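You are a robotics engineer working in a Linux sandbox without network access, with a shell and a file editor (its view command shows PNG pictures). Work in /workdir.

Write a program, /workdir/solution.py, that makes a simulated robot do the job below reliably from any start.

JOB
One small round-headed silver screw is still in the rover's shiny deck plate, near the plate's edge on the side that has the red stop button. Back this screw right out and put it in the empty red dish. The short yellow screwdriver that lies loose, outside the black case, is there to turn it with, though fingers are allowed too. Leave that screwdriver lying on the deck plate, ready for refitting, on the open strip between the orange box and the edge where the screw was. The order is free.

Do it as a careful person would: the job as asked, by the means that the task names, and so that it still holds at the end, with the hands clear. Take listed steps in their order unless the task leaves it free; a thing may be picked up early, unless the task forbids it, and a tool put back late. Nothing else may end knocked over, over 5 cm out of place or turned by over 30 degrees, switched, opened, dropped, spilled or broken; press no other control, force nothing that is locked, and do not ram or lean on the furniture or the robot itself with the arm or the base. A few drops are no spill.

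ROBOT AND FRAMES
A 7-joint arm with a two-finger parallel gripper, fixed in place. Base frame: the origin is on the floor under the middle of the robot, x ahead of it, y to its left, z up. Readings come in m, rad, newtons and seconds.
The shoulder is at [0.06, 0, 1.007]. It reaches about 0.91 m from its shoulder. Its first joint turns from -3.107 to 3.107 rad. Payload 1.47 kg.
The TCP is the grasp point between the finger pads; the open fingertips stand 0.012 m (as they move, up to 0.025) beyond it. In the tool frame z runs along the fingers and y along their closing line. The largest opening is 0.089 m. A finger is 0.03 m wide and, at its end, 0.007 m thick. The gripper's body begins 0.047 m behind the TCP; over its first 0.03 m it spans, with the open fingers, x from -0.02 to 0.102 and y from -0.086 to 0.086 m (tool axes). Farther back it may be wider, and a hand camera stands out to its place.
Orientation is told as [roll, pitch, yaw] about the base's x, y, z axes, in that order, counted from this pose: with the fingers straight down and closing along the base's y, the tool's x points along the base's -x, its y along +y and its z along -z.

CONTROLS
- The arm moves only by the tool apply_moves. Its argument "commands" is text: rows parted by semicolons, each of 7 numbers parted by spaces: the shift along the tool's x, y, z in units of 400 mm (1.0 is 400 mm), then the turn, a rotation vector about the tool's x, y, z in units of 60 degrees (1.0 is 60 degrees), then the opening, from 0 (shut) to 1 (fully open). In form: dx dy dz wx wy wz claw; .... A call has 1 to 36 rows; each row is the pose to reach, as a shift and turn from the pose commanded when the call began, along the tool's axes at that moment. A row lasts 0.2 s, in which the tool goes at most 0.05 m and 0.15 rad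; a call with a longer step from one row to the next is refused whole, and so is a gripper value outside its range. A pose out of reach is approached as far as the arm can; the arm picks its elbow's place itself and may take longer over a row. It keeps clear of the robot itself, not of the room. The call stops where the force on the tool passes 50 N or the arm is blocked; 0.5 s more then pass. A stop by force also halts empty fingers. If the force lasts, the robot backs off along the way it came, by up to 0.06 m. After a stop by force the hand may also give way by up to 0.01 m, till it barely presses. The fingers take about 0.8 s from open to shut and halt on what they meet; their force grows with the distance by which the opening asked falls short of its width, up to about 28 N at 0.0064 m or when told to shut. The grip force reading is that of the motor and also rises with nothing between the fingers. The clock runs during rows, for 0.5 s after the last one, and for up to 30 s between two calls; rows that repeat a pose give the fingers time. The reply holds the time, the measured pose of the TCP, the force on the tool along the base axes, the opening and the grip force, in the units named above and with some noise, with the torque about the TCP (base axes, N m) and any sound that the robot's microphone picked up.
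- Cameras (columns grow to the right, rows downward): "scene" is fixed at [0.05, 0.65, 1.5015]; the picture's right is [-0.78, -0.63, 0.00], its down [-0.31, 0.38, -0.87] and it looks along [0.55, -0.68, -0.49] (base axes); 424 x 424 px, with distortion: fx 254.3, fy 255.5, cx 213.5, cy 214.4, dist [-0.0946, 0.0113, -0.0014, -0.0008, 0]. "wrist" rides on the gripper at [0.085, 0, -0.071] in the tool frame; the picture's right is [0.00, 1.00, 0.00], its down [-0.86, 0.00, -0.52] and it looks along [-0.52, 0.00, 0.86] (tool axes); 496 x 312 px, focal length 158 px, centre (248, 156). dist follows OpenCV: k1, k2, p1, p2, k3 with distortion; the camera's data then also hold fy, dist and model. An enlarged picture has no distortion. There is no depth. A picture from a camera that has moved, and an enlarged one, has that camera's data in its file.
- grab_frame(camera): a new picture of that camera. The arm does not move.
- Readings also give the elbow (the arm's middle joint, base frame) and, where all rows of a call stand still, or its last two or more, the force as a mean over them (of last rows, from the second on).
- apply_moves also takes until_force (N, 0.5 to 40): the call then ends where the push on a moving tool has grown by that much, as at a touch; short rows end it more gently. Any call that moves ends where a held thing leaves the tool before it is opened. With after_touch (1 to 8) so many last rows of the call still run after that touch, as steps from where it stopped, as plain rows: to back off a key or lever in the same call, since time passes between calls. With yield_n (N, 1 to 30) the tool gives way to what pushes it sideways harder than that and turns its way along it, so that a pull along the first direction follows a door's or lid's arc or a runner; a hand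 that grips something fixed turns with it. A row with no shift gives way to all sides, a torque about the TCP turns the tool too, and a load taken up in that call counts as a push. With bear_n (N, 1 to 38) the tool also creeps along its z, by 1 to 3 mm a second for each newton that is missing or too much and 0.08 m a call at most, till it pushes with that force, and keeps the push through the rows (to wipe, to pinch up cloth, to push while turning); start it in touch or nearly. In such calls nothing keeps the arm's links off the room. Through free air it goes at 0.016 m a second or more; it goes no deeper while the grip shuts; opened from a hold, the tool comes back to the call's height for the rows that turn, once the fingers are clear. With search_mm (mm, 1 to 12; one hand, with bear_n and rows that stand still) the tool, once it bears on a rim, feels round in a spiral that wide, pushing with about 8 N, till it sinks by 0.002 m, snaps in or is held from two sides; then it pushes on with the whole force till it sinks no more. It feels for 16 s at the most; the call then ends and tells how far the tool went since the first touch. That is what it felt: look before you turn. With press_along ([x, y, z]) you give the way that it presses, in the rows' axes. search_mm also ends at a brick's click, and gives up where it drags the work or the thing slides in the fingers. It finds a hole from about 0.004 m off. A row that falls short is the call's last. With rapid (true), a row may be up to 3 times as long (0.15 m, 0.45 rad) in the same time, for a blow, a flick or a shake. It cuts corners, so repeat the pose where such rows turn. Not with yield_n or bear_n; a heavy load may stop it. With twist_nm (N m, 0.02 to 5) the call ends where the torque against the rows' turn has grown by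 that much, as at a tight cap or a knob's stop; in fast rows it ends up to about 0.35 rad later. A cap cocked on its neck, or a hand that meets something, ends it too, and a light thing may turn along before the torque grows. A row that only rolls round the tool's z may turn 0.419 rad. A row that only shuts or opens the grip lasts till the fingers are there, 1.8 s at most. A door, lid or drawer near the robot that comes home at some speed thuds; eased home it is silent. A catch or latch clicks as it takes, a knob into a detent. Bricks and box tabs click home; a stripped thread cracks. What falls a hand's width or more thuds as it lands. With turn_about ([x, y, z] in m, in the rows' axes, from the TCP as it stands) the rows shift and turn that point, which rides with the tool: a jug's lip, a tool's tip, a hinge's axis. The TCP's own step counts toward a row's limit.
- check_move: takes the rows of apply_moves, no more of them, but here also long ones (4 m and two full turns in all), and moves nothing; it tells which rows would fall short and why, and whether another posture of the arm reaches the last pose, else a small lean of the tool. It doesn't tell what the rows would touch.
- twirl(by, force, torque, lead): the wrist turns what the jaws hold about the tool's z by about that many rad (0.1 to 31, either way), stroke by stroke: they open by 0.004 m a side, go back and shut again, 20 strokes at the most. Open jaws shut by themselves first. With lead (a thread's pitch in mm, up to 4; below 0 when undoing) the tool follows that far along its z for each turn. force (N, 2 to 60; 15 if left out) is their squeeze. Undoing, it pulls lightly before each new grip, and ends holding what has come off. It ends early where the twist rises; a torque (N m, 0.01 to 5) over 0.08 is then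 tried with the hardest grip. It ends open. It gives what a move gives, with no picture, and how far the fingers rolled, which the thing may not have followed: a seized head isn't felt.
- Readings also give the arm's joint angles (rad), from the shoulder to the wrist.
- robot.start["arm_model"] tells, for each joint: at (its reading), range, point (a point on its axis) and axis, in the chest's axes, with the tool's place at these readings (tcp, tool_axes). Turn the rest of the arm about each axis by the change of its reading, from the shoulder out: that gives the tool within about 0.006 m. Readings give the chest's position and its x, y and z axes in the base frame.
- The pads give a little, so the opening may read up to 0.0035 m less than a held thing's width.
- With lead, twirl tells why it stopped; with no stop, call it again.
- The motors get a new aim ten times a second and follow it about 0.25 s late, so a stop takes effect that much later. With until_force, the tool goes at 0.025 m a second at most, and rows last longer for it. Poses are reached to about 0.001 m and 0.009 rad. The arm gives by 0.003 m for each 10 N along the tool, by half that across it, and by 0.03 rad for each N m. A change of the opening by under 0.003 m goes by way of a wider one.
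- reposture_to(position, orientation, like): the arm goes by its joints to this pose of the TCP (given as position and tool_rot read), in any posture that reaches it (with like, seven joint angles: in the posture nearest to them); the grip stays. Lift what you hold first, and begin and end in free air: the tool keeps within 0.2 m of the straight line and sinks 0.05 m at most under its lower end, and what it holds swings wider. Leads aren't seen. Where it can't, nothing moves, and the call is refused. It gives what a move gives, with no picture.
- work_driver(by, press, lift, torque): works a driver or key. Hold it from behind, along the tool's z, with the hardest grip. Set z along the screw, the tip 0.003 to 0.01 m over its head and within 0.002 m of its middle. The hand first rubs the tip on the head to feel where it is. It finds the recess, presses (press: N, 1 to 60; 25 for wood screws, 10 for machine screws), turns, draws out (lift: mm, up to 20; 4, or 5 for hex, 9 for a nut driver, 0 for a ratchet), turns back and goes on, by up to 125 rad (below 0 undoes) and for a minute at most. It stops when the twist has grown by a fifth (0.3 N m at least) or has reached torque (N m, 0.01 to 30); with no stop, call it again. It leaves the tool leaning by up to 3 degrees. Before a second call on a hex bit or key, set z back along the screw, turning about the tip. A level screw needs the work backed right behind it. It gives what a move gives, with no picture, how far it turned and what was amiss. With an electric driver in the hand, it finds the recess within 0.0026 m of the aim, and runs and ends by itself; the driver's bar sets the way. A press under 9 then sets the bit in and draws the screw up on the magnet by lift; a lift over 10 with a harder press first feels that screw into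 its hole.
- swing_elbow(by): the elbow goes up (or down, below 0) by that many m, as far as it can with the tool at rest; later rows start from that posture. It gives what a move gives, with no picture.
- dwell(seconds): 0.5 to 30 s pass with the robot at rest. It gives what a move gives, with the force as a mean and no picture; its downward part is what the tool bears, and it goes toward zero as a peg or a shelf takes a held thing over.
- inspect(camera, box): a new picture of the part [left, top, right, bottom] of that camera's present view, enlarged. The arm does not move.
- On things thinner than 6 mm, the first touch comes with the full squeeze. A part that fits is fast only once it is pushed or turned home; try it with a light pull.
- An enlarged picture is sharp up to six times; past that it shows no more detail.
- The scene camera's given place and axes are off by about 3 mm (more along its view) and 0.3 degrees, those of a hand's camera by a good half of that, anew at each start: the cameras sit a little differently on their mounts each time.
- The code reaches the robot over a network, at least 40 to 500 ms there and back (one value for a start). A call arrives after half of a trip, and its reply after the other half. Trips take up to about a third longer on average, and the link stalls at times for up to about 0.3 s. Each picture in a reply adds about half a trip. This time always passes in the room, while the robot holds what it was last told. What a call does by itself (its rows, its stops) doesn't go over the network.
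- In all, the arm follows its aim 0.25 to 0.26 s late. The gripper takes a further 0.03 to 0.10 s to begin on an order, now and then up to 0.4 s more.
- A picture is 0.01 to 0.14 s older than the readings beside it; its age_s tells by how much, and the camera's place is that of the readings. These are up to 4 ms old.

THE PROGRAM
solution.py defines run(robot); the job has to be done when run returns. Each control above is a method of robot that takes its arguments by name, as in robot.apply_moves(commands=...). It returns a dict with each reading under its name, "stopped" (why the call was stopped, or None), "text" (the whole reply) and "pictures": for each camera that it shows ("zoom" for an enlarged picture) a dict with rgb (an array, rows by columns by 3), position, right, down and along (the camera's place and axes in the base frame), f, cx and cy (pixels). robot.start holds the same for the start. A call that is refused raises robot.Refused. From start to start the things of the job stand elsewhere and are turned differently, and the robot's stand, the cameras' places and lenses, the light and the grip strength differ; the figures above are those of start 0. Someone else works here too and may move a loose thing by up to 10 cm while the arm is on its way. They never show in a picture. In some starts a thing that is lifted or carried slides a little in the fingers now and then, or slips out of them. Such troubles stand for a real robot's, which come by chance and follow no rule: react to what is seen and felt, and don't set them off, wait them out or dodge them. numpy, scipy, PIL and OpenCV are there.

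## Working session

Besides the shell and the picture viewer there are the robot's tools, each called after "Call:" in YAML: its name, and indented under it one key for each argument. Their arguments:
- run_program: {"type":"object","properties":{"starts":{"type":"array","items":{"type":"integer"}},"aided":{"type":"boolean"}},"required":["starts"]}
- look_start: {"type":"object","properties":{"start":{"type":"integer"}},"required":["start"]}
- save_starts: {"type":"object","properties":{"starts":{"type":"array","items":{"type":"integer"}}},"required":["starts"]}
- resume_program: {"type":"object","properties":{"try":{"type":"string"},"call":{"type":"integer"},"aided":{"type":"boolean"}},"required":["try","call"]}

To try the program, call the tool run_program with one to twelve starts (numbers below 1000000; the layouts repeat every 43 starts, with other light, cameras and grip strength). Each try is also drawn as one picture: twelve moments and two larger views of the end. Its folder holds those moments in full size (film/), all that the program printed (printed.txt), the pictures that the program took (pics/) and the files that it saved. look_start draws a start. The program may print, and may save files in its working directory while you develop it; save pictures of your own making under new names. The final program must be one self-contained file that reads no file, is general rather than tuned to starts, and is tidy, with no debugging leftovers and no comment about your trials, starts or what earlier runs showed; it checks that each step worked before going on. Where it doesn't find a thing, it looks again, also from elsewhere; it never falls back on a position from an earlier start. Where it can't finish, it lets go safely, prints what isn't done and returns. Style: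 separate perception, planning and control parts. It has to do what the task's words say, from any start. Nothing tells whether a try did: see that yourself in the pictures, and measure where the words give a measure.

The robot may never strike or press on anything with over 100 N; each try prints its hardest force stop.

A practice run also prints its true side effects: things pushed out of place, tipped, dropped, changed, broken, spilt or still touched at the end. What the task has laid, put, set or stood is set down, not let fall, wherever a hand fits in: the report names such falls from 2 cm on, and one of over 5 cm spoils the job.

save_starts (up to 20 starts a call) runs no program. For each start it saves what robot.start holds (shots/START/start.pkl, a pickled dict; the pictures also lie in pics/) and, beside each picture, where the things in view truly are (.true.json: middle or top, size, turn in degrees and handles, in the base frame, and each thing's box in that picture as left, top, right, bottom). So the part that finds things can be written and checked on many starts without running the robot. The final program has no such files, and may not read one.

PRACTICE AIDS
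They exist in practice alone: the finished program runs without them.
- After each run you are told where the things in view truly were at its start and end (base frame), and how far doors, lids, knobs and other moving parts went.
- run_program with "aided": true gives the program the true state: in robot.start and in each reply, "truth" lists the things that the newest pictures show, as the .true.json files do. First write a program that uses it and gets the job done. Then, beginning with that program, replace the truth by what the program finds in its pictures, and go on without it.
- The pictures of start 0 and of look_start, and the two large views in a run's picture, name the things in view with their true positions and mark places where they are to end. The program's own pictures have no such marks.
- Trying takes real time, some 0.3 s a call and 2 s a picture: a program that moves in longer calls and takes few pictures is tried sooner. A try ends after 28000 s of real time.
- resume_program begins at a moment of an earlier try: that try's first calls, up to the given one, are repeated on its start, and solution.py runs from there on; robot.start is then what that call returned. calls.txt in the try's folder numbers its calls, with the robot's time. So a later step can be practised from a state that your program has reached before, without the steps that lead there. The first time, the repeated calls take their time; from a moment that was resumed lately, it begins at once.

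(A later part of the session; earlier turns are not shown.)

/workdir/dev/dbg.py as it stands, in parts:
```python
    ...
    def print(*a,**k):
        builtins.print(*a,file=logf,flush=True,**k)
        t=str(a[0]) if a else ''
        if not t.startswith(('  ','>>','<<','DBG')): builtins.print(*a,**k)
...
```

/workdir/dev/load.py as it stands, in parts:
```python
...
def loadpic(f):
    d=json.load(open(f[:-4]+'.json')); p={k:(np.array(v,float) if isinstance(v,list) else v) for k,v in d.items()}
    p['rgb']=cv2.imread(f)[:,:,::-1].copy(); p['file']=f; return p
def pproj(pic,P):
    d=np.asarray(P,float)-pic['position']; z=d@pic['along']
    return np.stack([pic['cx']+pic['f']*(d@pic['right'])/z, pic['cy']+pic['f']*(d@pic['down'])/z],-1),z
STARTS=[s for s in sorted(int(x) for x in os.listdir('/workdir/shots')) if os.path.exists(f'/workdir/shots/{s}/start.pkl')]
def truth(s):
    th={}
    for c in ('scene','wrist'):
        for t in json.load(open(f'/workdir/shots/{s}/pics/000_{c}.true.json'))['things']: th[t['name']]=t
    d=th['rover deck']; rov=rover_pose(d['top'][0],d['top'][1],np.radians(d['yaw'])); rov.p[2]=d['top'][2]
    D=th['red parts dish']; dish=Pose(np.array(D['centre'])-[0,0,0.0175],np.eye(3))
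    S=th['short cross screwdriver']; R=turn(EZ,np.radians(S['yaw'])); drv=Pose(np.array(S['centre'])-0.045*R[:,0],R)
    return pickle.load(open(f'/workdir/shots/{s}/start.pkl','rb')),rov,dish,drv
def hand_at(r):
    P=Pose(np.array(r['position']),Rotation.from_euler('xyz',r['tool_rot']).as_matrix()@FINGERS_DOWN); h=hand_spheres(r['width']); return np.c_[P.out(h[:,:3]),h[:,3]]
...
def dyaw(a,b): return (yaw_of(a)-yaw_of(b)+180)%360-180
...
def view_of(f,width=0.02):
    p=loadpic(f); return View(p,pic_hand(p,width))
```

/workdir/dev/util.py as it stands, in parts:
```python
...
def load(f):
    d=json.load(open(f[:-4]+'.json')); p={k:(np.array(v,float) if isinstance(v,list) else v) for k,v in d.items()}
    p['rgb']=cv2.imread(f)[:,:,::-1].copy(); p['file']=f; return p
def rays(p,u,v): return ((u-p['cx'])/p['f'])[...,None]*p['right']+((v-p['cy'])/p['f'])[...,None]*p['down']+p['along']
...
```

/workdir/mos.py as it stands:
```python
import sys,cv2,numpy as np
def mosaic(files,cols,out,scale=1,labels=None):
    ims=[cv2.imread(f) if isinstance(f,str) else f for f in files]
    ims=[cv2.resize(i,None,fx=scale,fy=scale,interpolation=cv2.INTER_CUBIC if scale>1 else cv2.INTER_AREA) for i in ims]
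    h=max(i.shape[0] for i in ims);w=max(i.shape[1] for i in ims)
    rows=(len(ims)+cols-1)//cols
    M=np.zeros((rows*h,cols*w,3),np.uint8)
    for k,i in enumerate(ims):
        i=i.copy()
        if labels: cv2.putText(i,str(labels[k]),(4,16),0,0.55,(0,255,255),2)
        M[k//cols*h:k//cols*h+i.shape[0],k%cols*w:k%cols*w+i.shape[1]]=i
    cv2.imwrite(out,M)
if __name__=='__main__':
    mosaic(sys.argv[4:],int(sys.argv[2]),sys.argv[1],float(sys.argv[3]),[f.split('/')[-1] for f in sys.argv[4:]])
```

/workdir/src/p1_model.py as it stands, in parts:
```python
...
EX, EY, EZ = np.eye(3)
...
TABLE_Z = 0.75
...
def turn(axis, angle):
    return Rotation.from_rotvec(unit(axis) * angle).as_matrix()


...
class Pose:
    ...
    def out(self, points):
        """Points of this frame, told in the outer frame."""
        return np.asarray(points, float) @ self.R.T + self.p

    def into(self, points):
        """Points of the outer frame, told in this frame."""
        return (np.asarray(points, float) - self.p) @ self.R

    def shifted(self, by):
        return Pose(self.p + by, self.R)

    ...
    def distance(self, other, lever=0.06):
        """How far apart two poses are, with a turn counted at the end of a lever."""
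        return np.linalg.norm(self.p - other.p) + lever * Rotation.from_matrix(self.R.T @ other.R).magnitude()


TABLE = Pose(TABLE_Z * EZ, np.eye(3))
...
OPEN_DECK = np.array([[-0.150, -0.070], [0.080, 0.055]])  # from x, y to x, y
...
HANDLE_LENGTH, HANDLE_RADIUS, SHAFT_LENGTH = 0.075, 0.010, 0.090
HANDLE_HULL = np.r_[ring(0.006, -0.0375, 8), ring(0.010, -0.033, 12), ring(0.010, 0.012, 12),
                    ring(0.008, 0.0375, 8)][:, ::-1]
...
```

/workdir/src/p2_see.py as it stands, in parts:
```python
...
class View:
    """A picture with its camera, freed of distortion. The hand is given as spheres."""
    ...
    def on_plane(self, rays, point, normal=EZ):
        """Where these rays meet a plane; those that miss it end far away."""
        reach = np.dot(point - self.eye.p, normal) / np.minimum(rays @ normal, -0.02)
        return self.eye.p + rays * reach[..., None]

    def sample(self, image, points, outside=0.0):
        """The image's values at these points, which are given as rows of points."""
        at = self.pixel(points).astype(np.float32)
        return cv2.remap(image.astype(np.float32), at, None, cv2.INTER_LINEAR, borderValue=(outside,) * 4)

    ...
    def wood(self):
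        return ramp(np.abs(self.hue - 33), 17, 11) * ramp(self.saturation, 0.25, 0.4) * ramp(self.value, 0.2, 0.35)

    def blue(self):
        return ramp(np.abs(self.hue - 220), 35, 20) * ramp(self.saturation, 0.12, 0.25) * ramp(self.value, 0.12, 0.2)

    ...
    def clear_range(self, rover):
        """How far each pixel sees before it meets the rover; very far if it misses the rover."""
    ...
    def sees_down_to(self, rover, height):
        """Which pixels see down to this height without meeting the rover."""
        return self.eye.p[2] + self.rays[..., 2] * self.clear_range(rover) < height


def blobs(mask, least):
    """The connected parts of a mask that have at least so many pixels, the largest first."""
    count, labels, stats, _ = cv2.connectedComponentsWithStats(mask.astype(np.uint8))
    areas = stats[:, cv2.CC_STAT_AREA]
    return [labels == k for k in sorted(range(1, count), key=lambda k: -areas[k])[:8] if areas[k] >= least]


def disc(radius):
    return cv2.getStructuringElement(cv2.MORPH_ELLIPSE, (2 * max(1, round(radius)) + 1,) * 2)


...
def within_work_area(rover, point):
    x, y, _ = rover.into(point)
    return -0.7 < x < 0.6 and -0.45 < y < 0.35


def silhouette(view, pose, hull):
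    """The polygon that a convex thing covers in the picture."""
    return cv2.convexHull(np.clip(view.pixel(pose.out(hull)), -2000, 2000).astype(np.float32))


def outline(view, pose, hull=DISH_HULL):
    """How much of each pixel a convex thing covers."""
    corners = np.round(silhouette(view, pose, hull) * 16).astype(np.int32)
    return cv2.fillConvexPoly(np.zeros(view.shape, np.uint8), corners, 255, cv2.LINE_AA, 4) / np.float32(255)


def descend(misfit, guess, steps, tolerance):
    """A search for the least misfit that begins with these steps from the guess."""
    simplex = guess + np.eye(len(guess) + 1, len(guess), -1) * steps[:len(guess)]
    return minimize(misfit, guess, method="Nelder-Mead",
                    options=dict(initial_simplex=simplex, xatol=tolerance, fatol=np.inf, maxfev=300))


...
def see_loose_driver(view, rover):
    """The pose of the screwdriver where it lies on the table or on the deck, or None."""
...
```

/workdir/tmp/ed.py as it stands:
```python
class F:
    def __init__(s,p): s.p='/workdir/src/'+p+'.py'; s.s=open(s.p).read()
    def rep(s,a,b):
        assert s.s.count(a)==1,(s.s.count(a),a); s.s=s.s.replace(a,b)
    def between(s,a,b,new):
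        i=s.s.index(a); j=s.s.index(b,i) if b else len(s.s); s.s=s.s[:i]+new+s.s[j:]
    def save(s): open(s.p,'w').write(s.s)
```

```bash
cd /workdir && cat > tmp/v.py <<'EOF'
import re
exec(open('/workdir/dev/load.py').read())
import __main__
LOG=[]
old={}
for _f in ('p1_model','p2_see'): exec(compile(open(f'/workdir/src_v2/{_f}.py').read(),_f,'exec'),old)
half=int(sys.argv[1])
items=[]
for s in STARTS:
    for c in ('scene','wrist'): items.append((s,f'/workdir/shots/{s}/pics/000_{c}.png'))
for d in sorted(glob.glob('/workdir/runs/0*')):
    if int(d.split('/')[-1][:3])<15: continue
    s=int(d.split('start')[-1])
    if s==12: continue
    items+=[(s,f) for f in sorted(glob.glob(d+'/pics/*_wrist.png'))[1:]]
res=[]
for s,f in items[half::2]:
    st,rov,dish,drv=truth(s)
    if 'shots' in f: v=View(st['pictures']['scene' if 'scene' in f else 'wrist'],hand_at(st))
    else: v=view_of(f,0.03)
    v.clear_range(rov)
    LOG.clear(); t=time.time(); n=see_loose_driver(v,rov); dt=time.time()-t
    o=old['see_loose_driver'](v,rov)
    res.append(dict(s=s,f=f,new=n and (n.p,n.R),old=o and (o.p,o.R),true=(drv.p,drv.R),log=[((l[0].p,l[0].R),)+l[1:] for l in LOG],dt=dt))
pickle.dump(res,open(f'/workdir/tmp/v{half}.pkl','wb'))
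EOF
export OMP_NUM_THREADS=1; (timeout 550 python3 tmp/v.py 0 & timeout 550 python3 tmp/v.py 1; wait); cat > tmp/v2.py <<'EOF'
exec(open('/workdir/dev/load.py').read())
res=pickle.load(open('tmp/v0.pkl','rb'))+pickle.load(open('tmp/v1.pkl','rb')); res.sort(key=lambda r:r['f'])
P=lambda x: x and Pose(*x)
print(len(res),'dt max',max(r['dt'] for r in res),np.mean([r['dt'] for r in res]))
good=[];eo=[];en=[]
for r in res:
    n,o,t=P(r['new']),P(r['old']),P(r['true'])
    for l in r['log']:
        p=P(l[0])
        if np.linalg.norm(p.p-t.p)<0.015 and abs(dyaw(p,t))<15: good.append(l[1:])
    if n and o and n.distance(t)<0.02 and o.distance(t)<0.02 and np.linalg.norm(loadpic(r['f'])['position']-t.p)<0.25:
        eo.append([*t.into(o.p)[:2],dyaw(o,t)]); en.append([*t.into(n.p)[:2],dyaw(n,t)])
    if (n is None)!=(o is None) or (n and n.distance(o)>0.015):
        d=lambda x: 'none' if x is None else '%.3f/%4.0f'%(np.linalg.norm(x.p-t.p),dyaw(x,t))
        print(r['f'][9:].replace('/pics',''),'old',d(o),'new',d(n),[np.round(l[1:],2).tolist() for l in r['log']])
good=np.array(good); print('good',len(good)); print(np.percentile(good,[0,2,10,50,90,98,100],axis=0))
print('old',np.mean(eo,0),np.std(eo,0),np.abs(eo).max(0)); print('new',np.mean(en,0),np.std(en,0),np.abs(en).max(0))
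EOF
python3 tmp/v2.py
```

```text
330 dt max 0.17664051055908203 0.04237452998305812
runs/015_start15/117_wrist.png old none new 0.451/ 178 [[1935.0, 0.31, 0.3, 0.01, 0.03]]
runs/015_start16/088_wrist.png old none new 0.002/   8 [[2242.0, 0.17, 0.1, 0.0, 0.02]]
runs/015_start18/069_wrist.png old none new 0.001/  -0 [[697.0, 0.09, 0.3, 0.0, 0.05]]
runs/015_start18/094_wrist.png old none new 0.446/  -6 [[1879.0, 0.28, 0.3, 0.02, 0.04]]
runs/015_start4/104_wrist.png old none new 0.377/  23 [[2350.0, 0.32, 0.3, 0.14, 0.02]]
runs/015_start5/091_wrist.png old none new 0.451/  -7 [[2056.0, 0.3, 0.3, 0.03, 0.03]]
runs/015_start6/085_wrist.png old 0.013/ 158 new 0.002/   1 [[2387.0, 0.21, 0.27, 0.0, 0.05]]
runs/015_start7/096_wrist.png old none new 0.098/-178 [[2736.0, 0.05, 0.06, 0.0, 0.02]]
runs/015_start7/123_wrist.png old none new 0.445/ 173 [[1881.0, 0.29, 0.29, 0.03, 0.03]]
runs/015_start9/073_wrist.png old 0.227/   7 new none []
runs/019_start14/006_wrist.png old none new 0.030/  15 [[590.0, 0.33, 0.07, 0.0, 0.02]]
runs/019_start14/023_wrist.png old none new 0.007/   3 [[137.0, 0.31, 0.13, 0.02, 0.03]]
runs/020_start2/140_wrist.png old none new 0.456/ 156 [[2067.0, 0.36, 0.27, 0.04, 0.04]]
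runs/020_start2/149_wrist.png old 0.463/ 161 new none []
runs/020_start3/087_wrist.png old none new 0.026/-179 [[1121.0, 0.28, 0.13, 0.08, 0.04]]
runs/020_start3/159_wrist.png old none new 0.442/ 178 [[2278.0, 0.36, 0.18, 0.17, 0.03]]
runs/020_start3/167_wrist.png old 0.452/-179 new none []
runs/020_start8/119_wrist.png old none new 0.452/  41 [[2071.0, 0.33, 0.3, 0.05, 0.02]]
runs/021_start10/168_wrist.png old none new 0.456/ 179 [[1957.0, 0.36, 0.3, 0.04, 0.05]]
runs/021_start10/177_wrist.png old 0.460/-178 new none []
runs/021_start11/123_wrist.png old none new 0.004/   0 [[1238.0, 0.06, 0.2, 0.02, 0.03]]
runs/021_start11/125_wrist.png old none new 0.006/   0 [[804.0, 0.06, 0.21, 0.01, 0.02]]
runs/021_start11/130_wrist.png old none new 0.006/   0 [[868.0, 0.06, 0.23, 0.04, 0.02]]
runs/021_start11/133_wrist.png old none new 0.006/   0 [[803.0, 0.07, 0.24, 0.04, 0.02]]
runs/021_start11/140_wrist.png old none new 0.006/   8 [[692.0, 0.07, 0.11, 0.02, 0.02]]
runs/021_start11/142_wrist.png old none new 0.006/   0 [[811.0, 0.07, 0.23, 0.04, 0.03]]
runs/021_start11/147_wrist.png old none new 0.007/   0 [[893.0, 0.06, 0.23, 0.05, 0.02]]
runs/021_start11/150_wrist.png old none new 0.005/   0 [[807.0, 0.07, 0.23, 0.04, 0.02]]
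runs/021_start11/157_wrist.png old none new 0.006/   2 [[682.0, 0.06, 0.13, 0.02, 0.02]]
runs/021_start11/159_wrist.png old none new 0.005/   0 [[818.0, 0.06, 0.23, 0.04, 0.02]]
runs/021_start11/164_wrist.png old none new 0.006/   0 [[899.0, 0.06, 0.23, 0.04, 0.02]]
runs/021_start11/167_wrist.png old none new 0.006/   0 [[802.0, 0.07, 0.23, 0.03, 0.03]]
runs/021_start11/174_wrist.png old none new 0.005/   0 [[753.0, 0.07, 0.2, 0.01, 0.03]]
runs/021_start11/176_wrist.png old none new 0.006/   0 [[811.0, 0.07, 0.24, 0.04, 0.03]]
runs/021_start11/180_wrist.png old none new 0.007/   0 [[881.0, 0.06, 0.22, 0.04, 0.02]]
runs/021_start11/183_wrist.png old none new 0.006/   0 [[814.0, 0.07, 0.22, 0.03, 0.02]]
runs/021_start11/190_wrist.png old none new 0.006/   1 [[758.0, 0.07, 0.18, 0.02, 0.03]]
runs/021_start11/192_wrist.png old none new 0.005/   0 [[810.0, 0.07, 0.22, 0.03, 0.02]]
runs/021_start11/197_wrist.png old none new 0.007/   0 [[894.0, 0.06, 0.23, 0.04, 0.02]]
runs/021_start11/200_wrist.png old none new 0.006/  -0 [[812.0, 0.07, 0.22, 0.03, 0.02]]
runs/021_start11/207_wrist.png old none new 0.007/   3 [[689.0, 0.06, 0.14, 0.02, 0.02]]
runs/021_start11/209_wrist.png old none new 0.005/   0 [[816.0, 0.07, 0.23, 0.04, 0.03]]
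runs/021_start11/213_wrist.png old none new 0.006/  -0 [[884.0, 0.06, 0.22, 0.04, 0.02]]
runs/021_start11/216_wrist.png old none new 0.005/   0 [[806.0, 0.06, 0.21, 0.03, 0.02]]
runs/021_start11/223_wrist.png old none new 0.006/   0 [[755.0, 0.07, 0.18, 0.01, 0.03]]
runs/021_start11/225_wrist.png old none new 0.005/   0 [[817.0, 0.07, 0.21, 0.03, 0.02]]
runs/021_start11/229_wrist.png old none new 0.007/   0 [[902.0, 0.06, 0.22, 0.04, 0.02]]
runs/021_start11/232_wrist.png old none new 0.006/   0 [[818.0, 0.07, 0.22, 0.03, 0.03]]
runs/021_start11/239_wrist.png old none new 0.005/   0 [[731.0, 0.07, 0.13, 0.02, 0.02]]
runs/021_start11/241_wrist.png old none new 0.005/   0 [[803.0, 0.07, 0.21, 0.03, 0.02]]
runs/021_start11/245_wrist.png old none new 0.006/  -0 [[896.0, 0.06, 0.23, 0.04, 0.02]]
runs/021_start11/248_wrist.png old none new 0.006/  -0 [[808.0, 0.07, 0.23, 0.03, 0.02]]
runs/021_start14/202_wrist.png old 1.269/ 135 new 1.250/ 134 [[38.0, 0.28, 0.03, 0.0, 0.0]]
shots/0/000_wrist.png old 0.001/  -1 new none []
shots/1/000_scene.png old 0.005/   1 new none []
shots/10/000_scene.png old 0.006/   1 new none []
shots/14/000_scene.png old none new 0.020/   0 [[45.0, 0.36, 0.08, 0.0, 0.02]]
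shots/15/000_scene.png old 0.007/   0 new none []
shots/15/000_wrist.png old 0.003/   0 new none [[107.0, 0.46, 0.01, 0.0, 0.0], [66.0, 0.47, 0.01, 0.01, 0.0]]
shots/16/000_wrist.png old 0.005/  -1 new none []
shots/17/000_wrist.png old 0.001/   1 new none []
shots/19/000_wrist.png old 0.002/  -0 new none []
shots/6/000_scene.png old 0.006/  -2 new none []
shots/9/000_scene.png old none new 0.005/   1 [[77.0, 0.08, 0.05, 0.0, 0.01]]
good 147
[[   47.         0.0432     0.0404     0.         0.0087]
 [   73.92       0.0598     0.0511     0.         0.0105]
 [  116.         0.0634     0.1179     0.0021     0.0219]
 [  899.         0.1711     0.2298     0.0122     0.0389]
 [ 2166.         0.3834     0.3        0.045      0.055 ]
 [ 4631.92       0.5104     0.3        0.0992     0.0641]
 [11644.         0.5751     0.3        0.1102     0.0708]]
old [-0.      0.0001 -0.2348] [0.0017 0.0017 0.9424] [0.005  0.0043 3.2892]
new [-0.0002  0.0001 -0.6987] [0.0016 0.0017 1.5513] [0.0047 0.0044 9.96  ]
```

```bash
cd /workdir && cat > tmp/v3.py <<'EOF'
exec(open('/workdir/dev/load.py').read())
LOG=[]
fs=sys.argv[1:]
ims=[];labs=[]
_fh=fit_handle
cur=[]
def fit_handle(view,blob,free,surface):
    h,e=_fh(view,blob,free,surface); cur.append((blob,h,e)); return h,e
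for f in fs:
    s=int(f.split('/')[1].split('start')[-1]); st,rov,dish,drv=truth(s)
    v=View(st['pictures']['scene' if 'scene' in f else 'wrist'],hand_at(st)) if 'shots' in f else view_of(f,0.03)
    cur.clear(); n=see_loose_driver(v,rov)
    c=[x for x in cur if x[1] is not None]
    if not c: print(f,'nothing',len(cur)); continue
    blob,h,e=min(c,key=lambda x:x[2])
    ys,xs=np.nonzero(blob); cx,cy=xs.mean(),ys.mean(); r=max(np.ptp(xs),np.ptp(ys))*1.3+6; k=150/r
    M=np.array([[k,0,150-k*cx],[0,k,150-k*cy]])
    im=cv2.warpAffine((v.rgb[...,::-1]*255).astype(np.uint8),M,(300,300),flags=cv2.INTER_NEAREST)
    b=cv2.warpAffine(blob.astype(np.uint8),M,(300,300),flags=cv2.INTER_NEAREST)
    cv2.drawContours(im,cv2.findContours(b,cv2.RETR_LIST,cv2.CHAIN_APPROX_NONE)[0],-1,(255,0,0),1)
    cv2.polylines(im,[np.round(silhouette(v,h,HANDLE_HULL)[:,0]@M[:,:2].T+M[:,2]).astype(np.int32)],True,(0,0,255),1)
    ims.append(im); labs.append('%s e%.2f %s'%(f.split('/')[1][-8:]+f[-14:-8],e,n is not None))
mosaic(ims,5,'tmp/m.png',1,labs)
EOF
python3 tmp/v3.py runs/020_start2/pics/149_wrist.png runs/020_start3/pics/167_wrist.png runs/021_start10/pics/177_wrist.png runs/020_start3/pics/087_wrist.png runs/015_start7/pics/096_wrist.png runs/015_start16/pics/088_wrist.png runs/019_start14/pics/006_wrist.png shots/{0,15,16,17,19}/pics/000_wrist.png shots/{1,10,15,6}/pics/000_scene.png runs/021_start11/pics/130_wrist.png runs/021_start10/pics/1{23,33}_wrist.png  runs/021_start14/pics/202_wrist.png
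```

```text
(no output)
```

View /workdir/tmp/m.png

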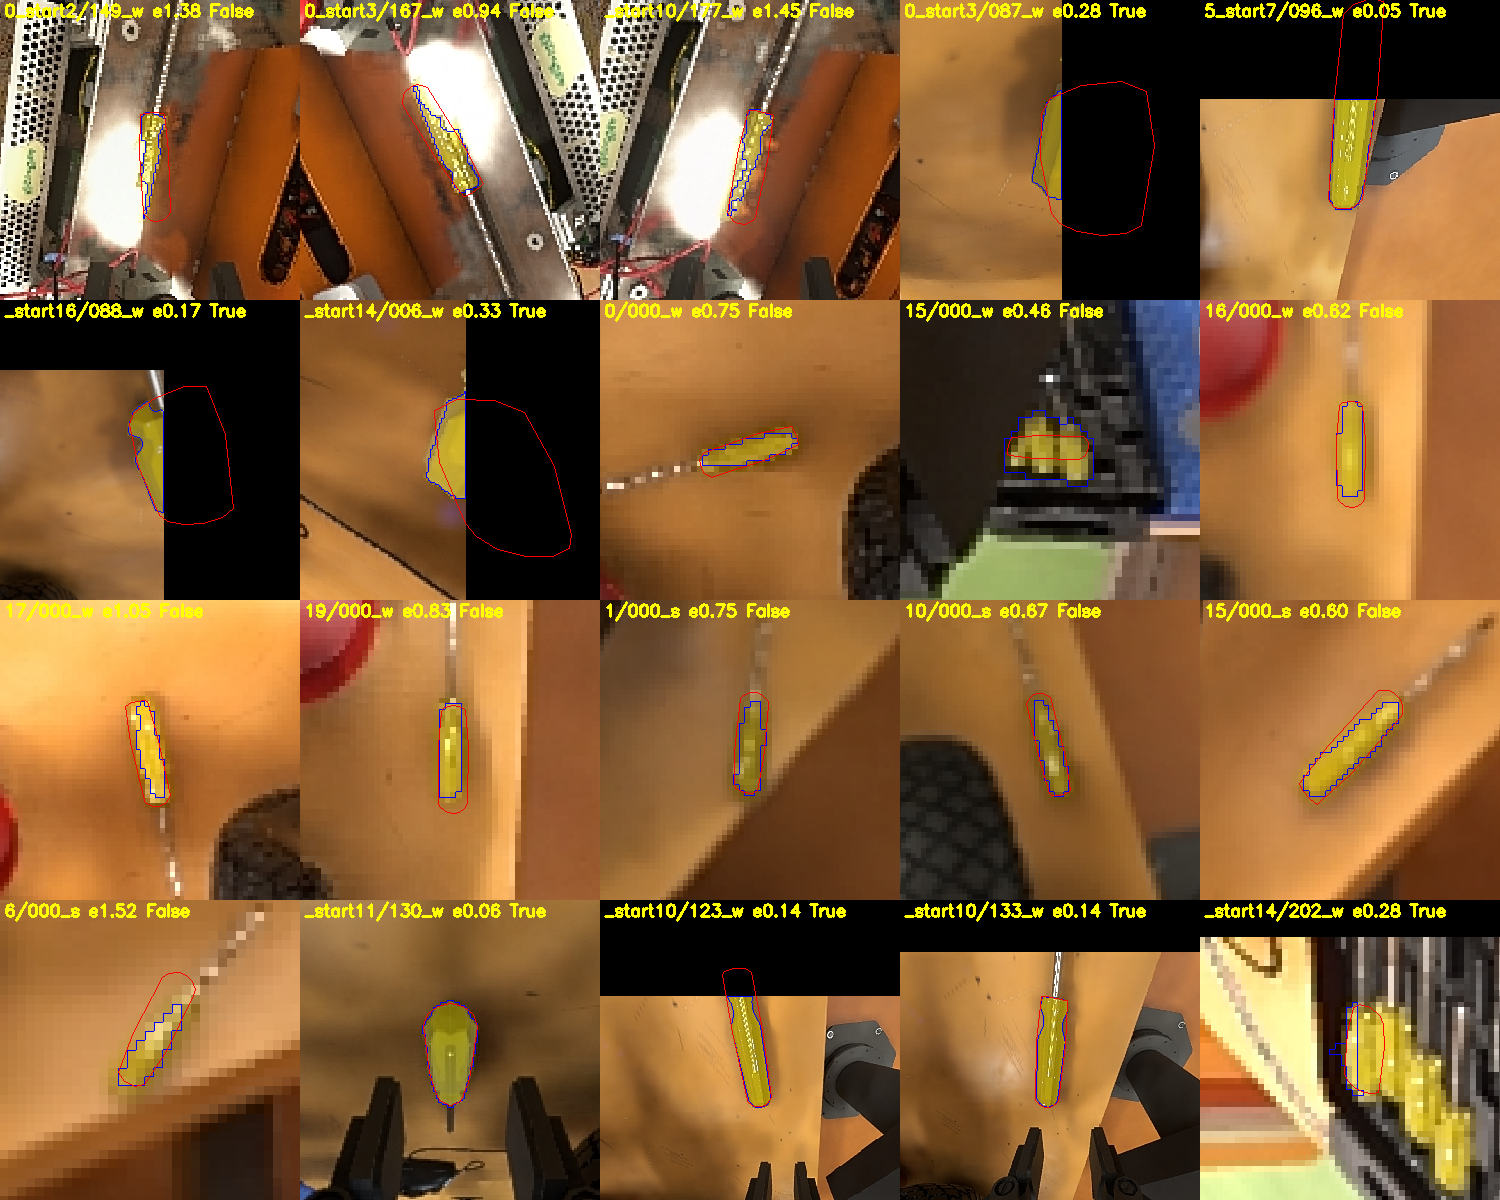

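```bash
cd /workdir && cat > tmp/e2.py <<'EOF'
import sys; sys.path.insert(0,'tmp')
from ed import F
f=F('p2_see')
f.between('def fit_handle(view','def see_loose_driver','''def fit_handle(view, blob, free, surface):
    """The pose of the handle that covers a yellow blob, or None if the blob is no handle in plain sight."""
    up = surface.R[:, 2]
    spots = view.on_plane(view.rays[blob], surface.p + HANDLE_RADIUS * up, up)
    spreads, axes = np.linalg.eigh(np.cov(surface.into(spots)[:, :2].T))
    if not 0.008 ** 2 < spreads[1] < 0.06 ** 2:
        return None
    beside = cv2.distanceTransform((~blob).astype(np.uint8), cv2.DIST_L2, 3) / (3 + 0.002 * view.scale(spots.mean(0)))
    evidence = blob - np.minimum(beside, 1) * (free & view.open)

    def lying(numbers):
        return Pose(surface.out([*numbers[:2], HANDLE_RADIUS]), surface.R @ turn(EZ, numbers[2]))

    def misfit(numbers):
        return 1 - np.vdot(outline(view, lying(numbers), HANDLE_HULL), evidence) / blob.sum()

    middle, heading = surface.into(spots.mean(0))[:2], np.arctan2(axes[1, 1], axes[0, 1])
    guesses = [np.r_[middle + along * axes[:, 1], heading + flip]
               for along in np.linspace(-0.03, 0.03, 7) for flip in (0, np.pi)]
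    fit = descend(misfit, min(guesses, key=misfit), [0.004, 0.004, 0.1], 0.001)
    handle = lying(fit.x)
    in_picture = outline(view, handle, HANDLE_HULL).sum() / cv2.contourArea(silhouette(view, handle, HANDLE_HULL))
    global LAST; LAST = (fit.fun, in_picture)
    return handle if fit.fun < 0.9 and in_picture > 0.8 else None


def see_shaft(view, handle, free):
    """The handle's pose, turned to the thin line that stands out most at either end, and how much it does."""
    angles = np.add.outer([0, np.pi], np.linspace(-0.15, 0.15, 21)).ravel()
    poses = [Pose(handle.p, handle.R @ turn(EZ, angle)) for angle in angles]
    shaft = np.outer(HANDLE_LENGTH / 2 + np.linspace(0.1, 0.9, 20) * SHAFT_LENGTH, EX)
    lines = [np.array([pose.out(shaft + aside * EY) for pose in poses]) for aside in (0, -0.006, 0.006)]
    on, left, right = (view.sample(np.dstack([view.saturation, view.value]), line) for line in lines)
    stands_out = np.maximum((on - left) * (on - right), 0).sum(-1) ** 0.5
    in_sight = view.sample(free, lines[0]) > 0.9
    shafts = (stands_out * in_sight).sum(1) / np.maximum(in_sight.sum(1), 8)
    return poses[np.argmax(shafts)], shafts.max(), shafts.reshape(2, -1).max(1).min()


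def see_driver(view, free, surface):
    """The pose of the loose screwdriver on a surface (a pose whose z is its normal), or None.

    Only pixels marked as free count. The handle is a yellow bar of the right size; the shaft
    is a thin line that stands out from the surface at one of its ends.
    """
    yellow = cv2.morphologyEx(((view.yellow() > 0.5) & free).astype(np.uint8), cv2.MORPH_CLOSE, disc(2))
    best, found = 0, None
    for blob in blobs(yellow, 25):
        saturation = np.median(view.saturation[blob])
        handle = fit_handle(view, blob, free, surface) if saturation > 0.55 else None
        if handle is None:
            continue
        pose, shaft, other = see_shaft(view, handle, free)
        around = cv2.dilate(blob.astype(np.uint8), disc(4)).astype(bool) & ~blob
        merit = min(shaft, 0.15) * saturation ** 3 * np.median(view.value[around])
        LOG.append((pose, blob.sum(), *LAST, view.scale(pose.p), shaft, other, merit))
        if shaft > np.interp(view.scale(pose.p), [300, 1000], [0.03, 0.09]) and merit > best:
            best, found = merit, pose
    return found


''')
f.rep('''    def ray(self, pixels):''','''    def scale(self, point):
        """Pixels to the metre at this point."""
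        return self.f / max(self.eye.into(point)[2], 0.03)

    def ray(self, pixels):''')
f.rep('''    scale = view.f / np.linalg.norm(expected - view.eye.p)
''','''    scale = view.scale(expected)
''')
f.rep('''    scale = view.f / max(view.eye.into(dish.p)[2], 0.05)
''','''    scale = view.scale(dish.p)
''')
f.rep('''def within_work_area(rover, point):
    x, y, _ = rover.into(point)
    return -0.7 < x < 0.6 and -0.45 < y < 0.35
''','''def within_work_area(rover, points):
    x, y, _ = np.moveaxis(rover.into(points), -1, 0)
    return (-0.7 < x) & (x < 0.6) & (-0.45 < y) & (y < 0.35)
''')
f.rep('''    found = see_driver(view, view.sees_down_to(rover, TABLE_Z + 2 * HANDLE_RADIUS), TABLE)
''','''    near = within_work_area(rover, view.on_plane(view.rays, TABLE.p))
    found = see_driver(view, near & view.sees_down_to(rover, TABLE_Z + 2 * HANDLE_RADIUS), TABLE)
''')
f.save()
EOF
python3 tmp/e2.py; export OMP_NUM_THREADS=1; (timeout 550 python3 tmp/v.py 0 & timeout 550 python3 tmp/v.py 1; wait); python3 tmp/v2.py | grep -v 021_start11
```

```text
330 dt max 0.2570044994354248 0.05654998548103101
runs/015_start15/117_wrist.png old none new 0.451/ 178 [[1935.0, 0.29, 1.09, 1045.15, 0.55, 0.02, 0.03]]
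runs/015_start18/094_wrist.png old none new 0.446/  -7 [[1879.0, 0.26, 1.09, 1030.2, 0.47, 0.02, 0.04]]
runs/015_start4/104_wrist.png old none new 0.377/  23 [[2350.0, 0.32, 1.09, 1039.3, 0.43, 0.29, 0.02]]
runs/015_start5/091_wrist.png old none new 0.450/  -7 [[2056.0, 0.28, 1.08, 1070.77, 0.46, 0.05, 0.03]]
runs/015_start6/085_wrist.png old 0.013/ 158 new 0.359/ -48 [[384.0, 0.13, 0.88, 579.97, 0.17, 0.03, 0.03]]
runs/015_start7/086_wrist.png old 0.003/-176 new none []
runs/015_start7/098_wrist.png old 0.091/-178 new none []
runs/015_start7/123_wrist.png old none new 0.444/ 171 [[1881.0, 0.27, 1.09, 1044.65, 0.43, 0.01, 0.03]]
runs/015_start9/071_wrist.png old 0.002/   1 new none [[930.0, 0.02, 1.1, 788.97, 0.06, 0.02, 0.02]]
runs/015_start9/073_wrist.png old 0.227/   7 new none [[1102.0, 0.52, 1.08, 1056.84, 0.09, 0.06, 0.0]]
runs/015_start9/081_wrist.png old none new 0.010/   2 [[344.0, 0.72, 1.12, 671.24, 0.15, 0.01, 0.03]]
runs/019_start14/023_wrist.png old none new 0.003/  -0 [[331.0, 0.05, 1.2, 365.93, 0.0, 0.0, 0.0], [137.0, 0.11, 1.23, 396.61, 0.13, 0.03, 0.03]]
runs/020_start2/140_wrist.png old none new 0.455/ 157 [[2067.0, 0.33, 1.08, 1063.38, 0.37, 0.04, 0.04]]
runs/020_start3/159_wrist.png old none new 0.442/ 178 [[2278.0, 0.34, 1.09, 1039.18, 0.19, 0.18, 0.03]]
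runs/020_start8/119_wrist.png old none new 0.451/  41 [[2071.0, 0.32, 1.08, 1053.93, 0.39, 0.07, 0.02]]
runs/021_start10/126_wrist.png old 0.082/ 172 new none [[3071.0, 0.04, 0.86, 1472.17, 0.04, 0.0, 0.02]]
runs/021_start10/133_wrist.png old 0.085/ 173 new 0.086/   1 [[2620.0, 0.04, 1.06, 1353.81, 0.2, 0.15, 0.07]]
runs/021_start10/135_wrist.png old 0.085/ 173 new 0.086/   0 [[2619.0, 0.04, 1.06, 1354.53, 0.22, 0.15, 0.07]]
runs/021_start10/168_wrist.png old none new 0.455/ 180 [[1957.0, 0.33, 1.09, 1028.19, 0.44, 0.04, 0.05]]
runs/021_start14/112_wrist.png old 0.003/   1 new none [[866.0, 0.06, 1.09, 929.42, 0.08, 0.01, 0.02]]
runs/021_start14/202_wrist.png old 1.269/ 135 new none []
shots/14/000_scene.png old none new 0.017/  -0 [[45.0, 0.12, 1.28, 271.51, 0.07, 0.0, 0.02]]
shots/6/000_scene.png old 0.006/  -2 new none [[28.0, 0.68, 1.43, 206.09, 0.02, 0.0, 0.0]]
shots/9/000_scene.png old none new 0.005/   1 [[77.0, 0.03, 1.25, 312.7, 0.05, 0.0, 0.01]]
good 155
[[   28.         0.0119     0.89     182.4267     0.0178     0.         0.0045]
 [   61.08       0.0209     1.0016   224.3241     0.0494     0.0001     0.0099]
 [   80.2        0.0247     1.0657   263.0076     0.1019     0.0025     0.0214]
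 [  884.         0.0566     1.0955   926.1613     0.2386     0.0114     0.0378]
 [ 1772.6        0.1595     1.3219  1182.565      0.546      0.0428     0.0547]
 [ 4468.32       0.2971     1.3901  1694.7981     0.6203     0.0982     0.0639]
 [11644.         0.7193     1.4486  2347.7876     0.735      0.1229     0.0708]]
old [ 0.0001  0.0001 -0.2674] [0.0016 0.0017 0.9353] [0.005  0.0043 3.2892]
new [ 0.0003  0.0001 -0.2582] [0.0014 0.0017 1.0493] [0.0041 0.0043 3.5594]
```

```bash
cd /workdir && python3 mos.py tmp/m.png 3 1 runs/015_start6/pics/085_wrist.png runs/015_start9/pics/071_wrist.png runs/021_start14/pics/112_wrist.png runs/015_start7/pics/086_wrist.png runs/015_start9/pics/073_wrist.png runs/019_start14/pics/023_wrist.png
```

```text
(no output)
```

View /workdir/tmp/m.png

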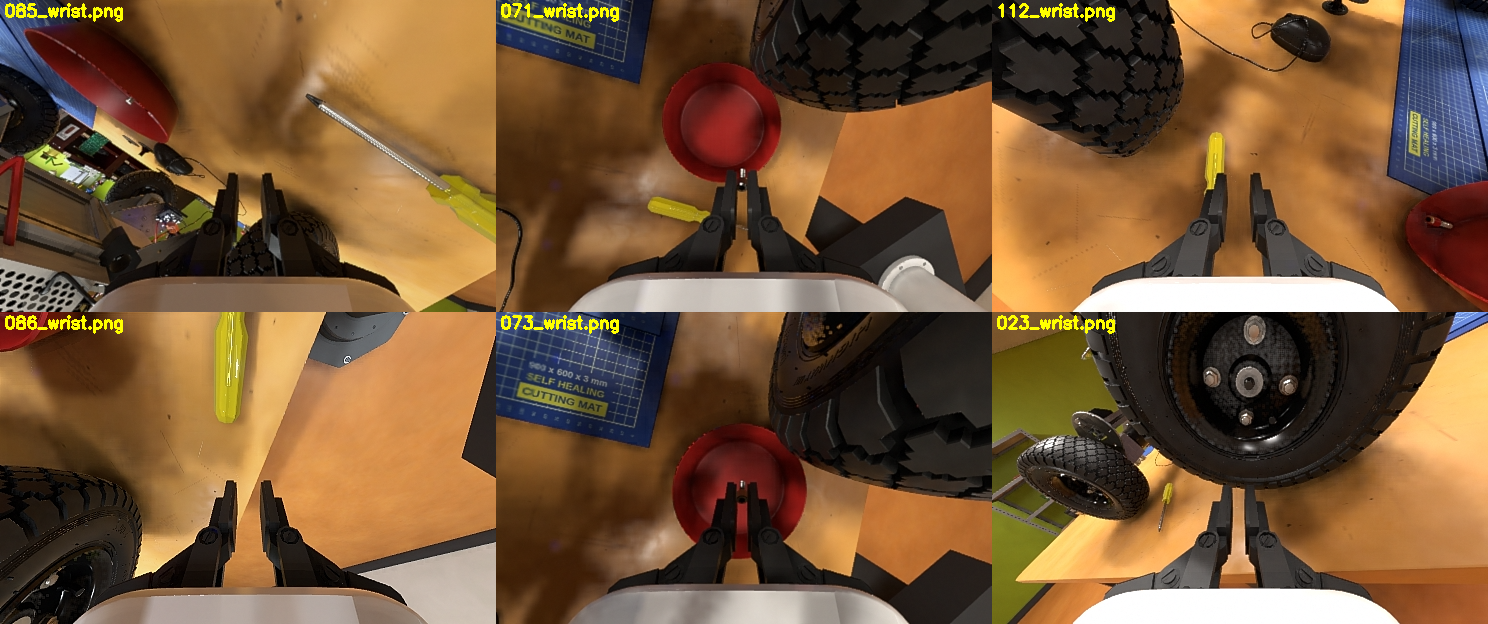

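```bash
cd /workdir && cat > tmp/e3.py <<'EOF'
import sys; sys.path.insert(0,'tmp')
from ed import F
f=F('p2_see')
f.rep('''    in_sight = view.sample(free, lines[0]) > 0.9
''','''    in_sight = view.sample(free & view.open, lines[0]) > 0.9
''')
f.rep('''        LOG.append((pose, blob.sum(), *LAST, view.scale(pose.p), shaft, other, merit))
''','''        LOG.append((pose, blob.sum(), *LAST, view.scale(pose.p), shaft, other, saturation, np.median(view.hue[blob]), view.blue()[around].mean(), view.wood()[around].mean(), np.percentile(view.value[blob], 10) / np.median(view.value[blob])))
''')
f.save()
EOF
python3 tmp/e3.py; export OMP_NUM_THREADS=1; (timeout 550 python3 tmp/v.py 0 & timeout 550 python3 tmp/v.py 1; wait); cat > tmp/v4.py <<'EOF'
exec(open('/workdir/dev/load.py').read())
res=pickle.load(open('tmp/v0.pkl','rb'))+pickle.load(open('tmp/v1.pkl','rb')); res.sort(key=lambda r:r['f'])
good=[]
for r in res:
    t=Pose(*r['true']); rov=truth(r['s'])[1]
    for l in r['log']:
        p=Pose(*l[0])
        if np.linalg.norm(p.p-t.p)<0.015: good.append(l[1:])
        elif np.linalg.norm(p.p-t.p)>0.11 and not (p.p[2]>1 and l[1]>1500): print(r['f'][9:].replace('/pics','')[-22:],rov.into(p.p).round(2),np.round(l[1:],2).tolist())
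print(np.percentile(good,[0,2,10,50,90,98,100],axis=0).round(2))
EOF
python3 tmp/v4.py
```

```text
_start15/124_wrist.png [ 0.01 -0.02  0.01] [1429.0, 0.13, 1.07, 1143.8, 0.54, 0.13, 0.78, 50.41, 0.0, 0.45, 0.81]
_start16/090_wrist.png [-0.64 -0.41 -0.34] [49.0, 0.01, 1.28, 286.91, 0.0, 0.0, 0.69, 54.77, 0.0, 0.36, 0.58]
_start16/110_wrist.png [ 0.04 -0.03  0.01] [1239.0, 0.22, 1.09, 988.98, 0.3, 0.0, 0.76, 51.42, 0.0, 0.32, 0.75]
_start16/117_wrist.png [ 0.01 -0.02  0.01] [1087.0, 0.14, 1.08, 1090.54, 0.35, 0.02, 0.69, 51.23, 0.0, 0.41, 0.8]
_start17/103_wrist.png [ 0.01 -0.03  0.01] [1333.0, 0.14, 1.08, 1126.95, 0.45, 0.17, 0.77, 47.03, 0.0, 0.74, 0.91]
_start18/101_wrist.png [ 0.01 -0.03  0.01] [1491.0, 0.09, 1.08, 1135.34, 0.56, 0.13, 0.73, 50.79, 0.0, 0.5, 0.81]
5_start5/098_wrist.png [ 0.01 -0.02  0.01] [1412.0, 0.14, 1.07, 1149.23, 0.43, 0.13, 0.76, 52.64, 0.0, 0.28, 0.78]
5_start6/085_wrist.png [-0.49 -0.38 -0.33] [384.0, 0.13, 0.88, 579.97, 0.17, 0.03, 0.81, 61.61, 0.0, 0.47, 0.76]
5_start6/117_wrist.png [ 0.01 -0.02  0.01] [1340.0, 0.16, 1.08, 1132.54, 0.49, 0.03, 0.75, 53.67, 0.0, 0.24, 0.78]
5_start7/130_wrist.png [ 0.01 -0.02  0.01] [1391.0, 0.11, 1.08, 1136.83, 0.52, 0.1, 0.72, 55.05, 0.0, 0.19, 0.77]
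5_start9/073_wrist.png [ 0.1  -0.03 -0.3 ] [1102.0, 0.52, 1.08, 1056.84, 0.09, 0.06, 0.56, 59.01, 0.49, 0.0, 0.72]
5_start9/099_wrist.png [ 0.04 -0.03  0.01] [1147.0, 0.21, 1.1, 958.2, 0.29, 0.0, 0.79, 50.09, 0.0, 0.38, 0.76]
5_start9/106_wrist.png [ 0.01 -0.02  0.01] [1123.0, 0.11, 1.08, 1098.62, 0.34, 0.04, 0.71, 49.87, 0.0, 0.5, 0.8]
_start14/023_wrist.png [-0.57 -0.43 -0.33] [331.0, 0.05, 1.2, 365.93, 0.0, 0.0, 0.79, 57.97, 0.0, 0.18, 0.57]
0_start0/140_wrist.png [ 0.04 -0.03  0.01] [1256.0, 0.21, 1.09, 981.05, 0.26, 0.0, 0.78, 49.38, 0.0, 0.4, 0.86]
0_start0/157_wrist.png [ 0.01 -0.02  0.01] [430.0, 0.1, 1.14, 623.79, 0.3, 0.04, 0.74, 48.67, 0.0, 0.63, 0.83]
0_start2/149_wrist.png [ 0.   -0.02  0.01] [265.0, 0.79, 1.13, 630.8, 0.36, 0.06, 0.62, 50.33, 0.0, 0.53, 0.84]
0_start3/167_wrist.png [ 0.01 -0.02  0.01] [392.0, 0.49, 1.12, 666.38, 0.27, 0.13, 0.6, 50.56, 0.0, 0.47, 0.77]
0_start8/135_wrist.png [ 0.01 -0.03  0.01] [511.0, 0.04, 1.14, 634.58, 0.23, 0.04, 0.7, 51.64, 0.0, 0.46, 0.86]
_start10/177_wrist.png [ 0.01 -0.01  0.01] [251.0, 0.81, 1.13, 621.0, 0.31, 0.04, 0.56, 48.83, 0.0, 0.54, 0.83]
_start14/209_wrist.png [ 0.01 -0.02  0.01] [506.0, 0.1, 1.13, 663.18, 0.2, 0.07, 0.73, 49.58, 0.0, 0.58, 0.84]
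[[   28.       0.01     0.89   182.43     0.       0.       0.62    43.77     0.       0.37     0.7 ]
 [   61.1      0.02     1.     224.42     0.02     0.       0.7     45.87     0.       0.57     0.73]
 [   80.5      0.02     1.07   263.01     0.08     0.       0.75    47.3      0.       0.81     0.77]
 [  882.5      0.06     1.1    925.9      0.25     0.01     0.8     50.58     0.       0.97     0.84]
 [ 1770.       0.16     1.32  1181.67     0.55     0.04     0.84    54.52     0.       1.       0.89]
 [ 4464.9      0.3      1.39  1693.49     0.62     0.08     0.87    55.15     0.       1.       0.92]
 [11644.       0.72     1.45  2347.79     0.74     0.12     0.87    56.01     0.       1.       0.94]]
```

```bash
cd /workdir && cat > tmp/e4.py <<'EOF'
import sys; sys.path.insert(0,'tmp')
from ed import F
f=F('p2_see')
f.between('def fit_handle(view','def lies_on_strip','''def fit_handle(view, blob, free, surface):
    """The pose of the handle that best covers a yellow blob, and the error of the fit.

    The error is 0 where the two agree; it also grows where the handle runs out of the picture.
    """
    up = surface.R[:, 2]
    spots = view.on_plane(view.rays[blob], surface.p + HANDLE_RADIUS * up, up)
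    spreads, axes = np.linalg.eigh(np.cov(surface.into(spots)[:, :2].T))
    if not 0.008 ** 2 < spreads[1] < 0.06 ** 2:
        return None, np.inf
    blur = 3 + 0.002 * view.scale(spots.mean(0))
    beside = np.minimum(cv2.distanceTransform((~blob).astype(np.uint8), cv2.DIST_L2, 3) / blur, 1)
    evidence = blob - beside * (free & view.open)

    def lying(numbers):
        return Pose(surface.out([*numbers[:2], HANDLE_RADIUS]), surface.R @ turn(EZ, numbers[2]))

    def misfit(numbers):
        return 1 - np.vdot(outline(view, lying(numbers), HANDLE_HULL), evidence) / blob.sum()

    middle, heading = surface.into(spots.mean(0))[:2], np.arctan2(axes[1, 1], axes[0, 1])
    guesses = [np.r_[middle + along * axes[:, 1], heading + flip]
               for along in np.linspace(-0.03, 0.03, 7) for flip in (0, np.pi)]
    fit = descend(misfit, min(guesses, key=misfit), [0.004, 0.004, 0.1], 0.001)
    handle = lying(fit.x)
    area = max(cv2.contourArea(silhouette(view, handle, HANDLE_HULL)), 1)
    return handle, fit.fun + 8 * max(1 - outline(view, handle, HANDLE_HULL).sum() / area, 0)


def see_shaft(view, handle, free):
    """The handle's pose, turned to the thin line that stands out most at either end, and how much it does."""
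    angles = np.add.outer([0, np.pi], np.linspace(-0.15, 0.15, 21)).ravel()
    poses = [Pose(handle.p, handle.R @ turn(EZ, angle)) for angle in angles]
    shaft = np.outer(HANDLE_LENGTH / 2 + np.linspace(0.1, 0.9, 20) * SHAFT_LENGTH, EX)
    lines = [np.array([pose.out(shaft + aside * EY) for pose in poses]) for aside in (0, -0.006, 0.006)]
    on, left, right = (view.sample(np.dstack([view.saturation, view.value]), line) for line in lines)
    stands_out = np.maximum((on - left) * (on - right), 0).sum(-1) ** 0.5
    in_sight = view.sample(free & view.open, lines[0]) > 0.9
    shafts = (stands_out * in_sight).sum(1) / np.maximum(in_sight.sum(1), 8)
    return poses[np.argmax(shafts)], shafts.max()


def see_driver(view, free, surface, expected):
    """The pose of the screwdriver on a surface (a pose whose z is its normal), or None.

    Only pixels marked as free count. It has a handle of a fuller yellow than the print on the
    blue mat, and a shaft at one end. Close to the expected pose, if any, the handle is enough.
    """
    yellow = cv2.morphologyEx(((view.yellow() > 0.5) & free).astype(np.uint8), cv2.MORPH_CLOSE, disc(2))
    found = [(0, None)]
    for blob in blobs(yellow, 25):
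        around = cv2.dilate(blob.astype(np.uint8), disc(4)).astype(bool) & ~blob
        saturation = np.median(view.saturation[blob])
        if saturation < np.interp(view.blue()[around].mean(), [0, 0.3], [0.5, 0.66]):
            continue
        handle, error = fit_handle(view, blob, free, surface)
        if error > 1.6:
            continue
        pose, shaft = see_shaft(view, handle, free)
        if error < 0.9 and shaft > np.interp(view.scale(pose.p), [300, 1000], [0.03, 0.09]):
            found.append((min(shaft, 0.15) * saturation ** 3 * np.median(view.value[around]), pose))
        elif expected is not None and blob.sum() > 150 and np.linalg.norm(handle.p - expected.p) < 0.03:
            ends = Pose(handle.p, handle.R), Pose(handle.p, handle.R @ turn(EZ, np.pi))
            found.append((0.01, min(ends, key=expected.distance)))
    return max(found, key=lambda sighting: sighting[0])[1]


def see_loose_driver(view, rover, expected=None):
    """The pose of the screwdriver where it lies on the table or on the deck, or None."""
    near = within_work_area(rover, view.on_plane(view.rays, TABLE.p))
    found = see_driver(view, near & view.sees_down_to(rover, TABLE_Z + 2 * HANDLE_RADIUS), TABLE, expected)
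    if found is None and rover.into(view.eye.p)[2] > 0.04:
        spots = rover.into(view.on_plane(view.rays, rover.out(HANDLE_RADIUS * EZ), rover.R[:, 2]))[..., :2]
        found = see_driver(view, ((spots > OPEN_DECK[0]) & (spots < OPEN_DECK[1])).all(-1), rover, expected)
    return found


def see_slide(view, expected):
    """How far the held screwdriver sits along its axis from its expected pose; 0 if it is not seen."""
    under = expected.shifted(-HANDLE_RADIUS * expected.R[:, 2])
    seen = see_driver(view, np.ones(view.shape, bool), under, expected)
    return expected.into(seen.p)[0] if seen is not None and expected.distance(seen) < 0.05 else 0.0


''')
f.save()
EOF
python3 tmp/e4.py; sed -i 's/n=see_loose_driver(v,rov)/n=see_loose_driver(v,rov,drv if len(sys.argv)>2 else None)/' tmp/v.py; export OMP_NUM_THREADS=1; (timeout 250 python3 tmp/v.py 0 & timeout 250 python3 tmp/v.py 1; wait); sed -i 's/^good=np.array(good).*$//' tmp/v2.py; python3 tmp/v2.py | grep -v "021_start11.*new 0.00"; echo WITH EXPECTED;  (timeout 250 python3 tmp/v.py 0 e & timeout 250 python3 tmp/v.py 1 e; wait); python3 tmp/v2.py | grep -v "021_start11.*new 0.00" | grep -v "new 0.4"
```

```text
330 dt max 0.36208343505859375 0.07762082490054044
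runs/015_start15/117_wrist.png old none new 0.451/ 178 []
runs/015_start18/094_wrist.png old none new 0.446/  -7 []
runs/015_start4/104_wrist.png old none new 0.377/  23 []
runs/015_start5/091_wrist.png old none new 0.450/  -7 []
runs/015_start6/085_wrist.png old 0.013/ 158 new none []
runs/015_start7/086_wrist.png old 0.003/-176 new none []
runs/015_start7/098_wrist.png old 0.091/-178 new none []
runs/015_start7/123_wrist.png old none new 0.444/ 171 []
runs/015_start9/073_wrist.png old 0.227/   7 new none []
runs/015_start9/081_wrist.png old none new 0.010/   2 []
runs/019_start14/023_wrist.png old none new 0.003/  -0 []
runs/020_start2/140_wrist.png old none new 0.455/ 157 []
runs/020_start3/159_wrist.png old none new 0.442/ 179 []
runs/020_start8/119_wrist.png old none new 0.451/  41 []
runs/021_start10/123_wrist.png old 0.082/ 176 new none []
runs/021_start10/126_wrist.png old 0.082/ 172 new none []
runs/021_start10/133_wrist.png old 0.085/ 173 new 0.086/   1 []
runs/021_start10/135_wrist.png old 0.085/ 173 new 0.086/   0 []
runs/021_start10/168_wrist.png old none new 0.455/ 180 []
runs/021_start11/029_wrist.png old 0.002/   1 new none []
runs/021_start14/112_wrist.png old 0.003/   1 new none []
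runs/021_start14/176_wrist.png old 0.002/  -1 new none []
runs/021_start14/202_wrist.png old 1.269/ 135 new none []
shots/14/000_scene.png old none new 0.017/  -0 []
shots/6/000_scene.png old 0.006/  -2 new none []
shots/9/000_scene.png old none new 0.005/   1 []
old [ 0.      0.0001 -0.2498] [0.0017 0.0017 0.9384] [0.005  0.0043 3.2892]
new [ 0.0003  0.0001 -0.2999] [0.0014 0.0017 1.0935] [0.0041 0.0043 3.5594]
WITH EXPECTED
330 dt max 0.29003429412841797 0.07006238951827541
runs/015_start4/104_wrist.png old none new 0.377/  23 []
runs/015_start6/085_wrist.png old 0.013/ 158 new none []
runs/015_start7/086_wrist.png old 0.003/-176 new none []
runs/015_start7/098_wrist.png old 0.091/-178 new none []
runs/015_start9/073_wrist.png old 0.227/   7 new none []
runs/015_start9/081_wrist.png old none new 0.010/   2 []
runs/019_start14/023_wrist.png old none new 0.003/  -0 []
runs/021_start10/123_wrist.png old 0.082/ 176 new none []
runs/021_start10/126_wrist.png old 0.082/ 172 new none []
runs/021_start10/133_wrist.png old 0.085/ 173 new 0.086/   1 []
runs/021_start10/135_wrist.png old 0.085/ 173 new 0.086/   0 []
runs/021_start14/202_wrist.png old 1.269/ 135 new none []
shots/14/000_scene.png old none new 0.017/  -0 []
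shots/6/000_scene.png old 0.006/  -2 new none []
shots/9/000_scene.png old none new 0.005/   1 []
old [-0.      0.0001 -0.2348] [0.0017 0.0017 0.9424] [0.005  0.0043 3.2892]
new [ 0.0003  0.0001 -0.3105] [0.0015 0.0017 1.0873] [0.0043 0.0043 3.5594]
```

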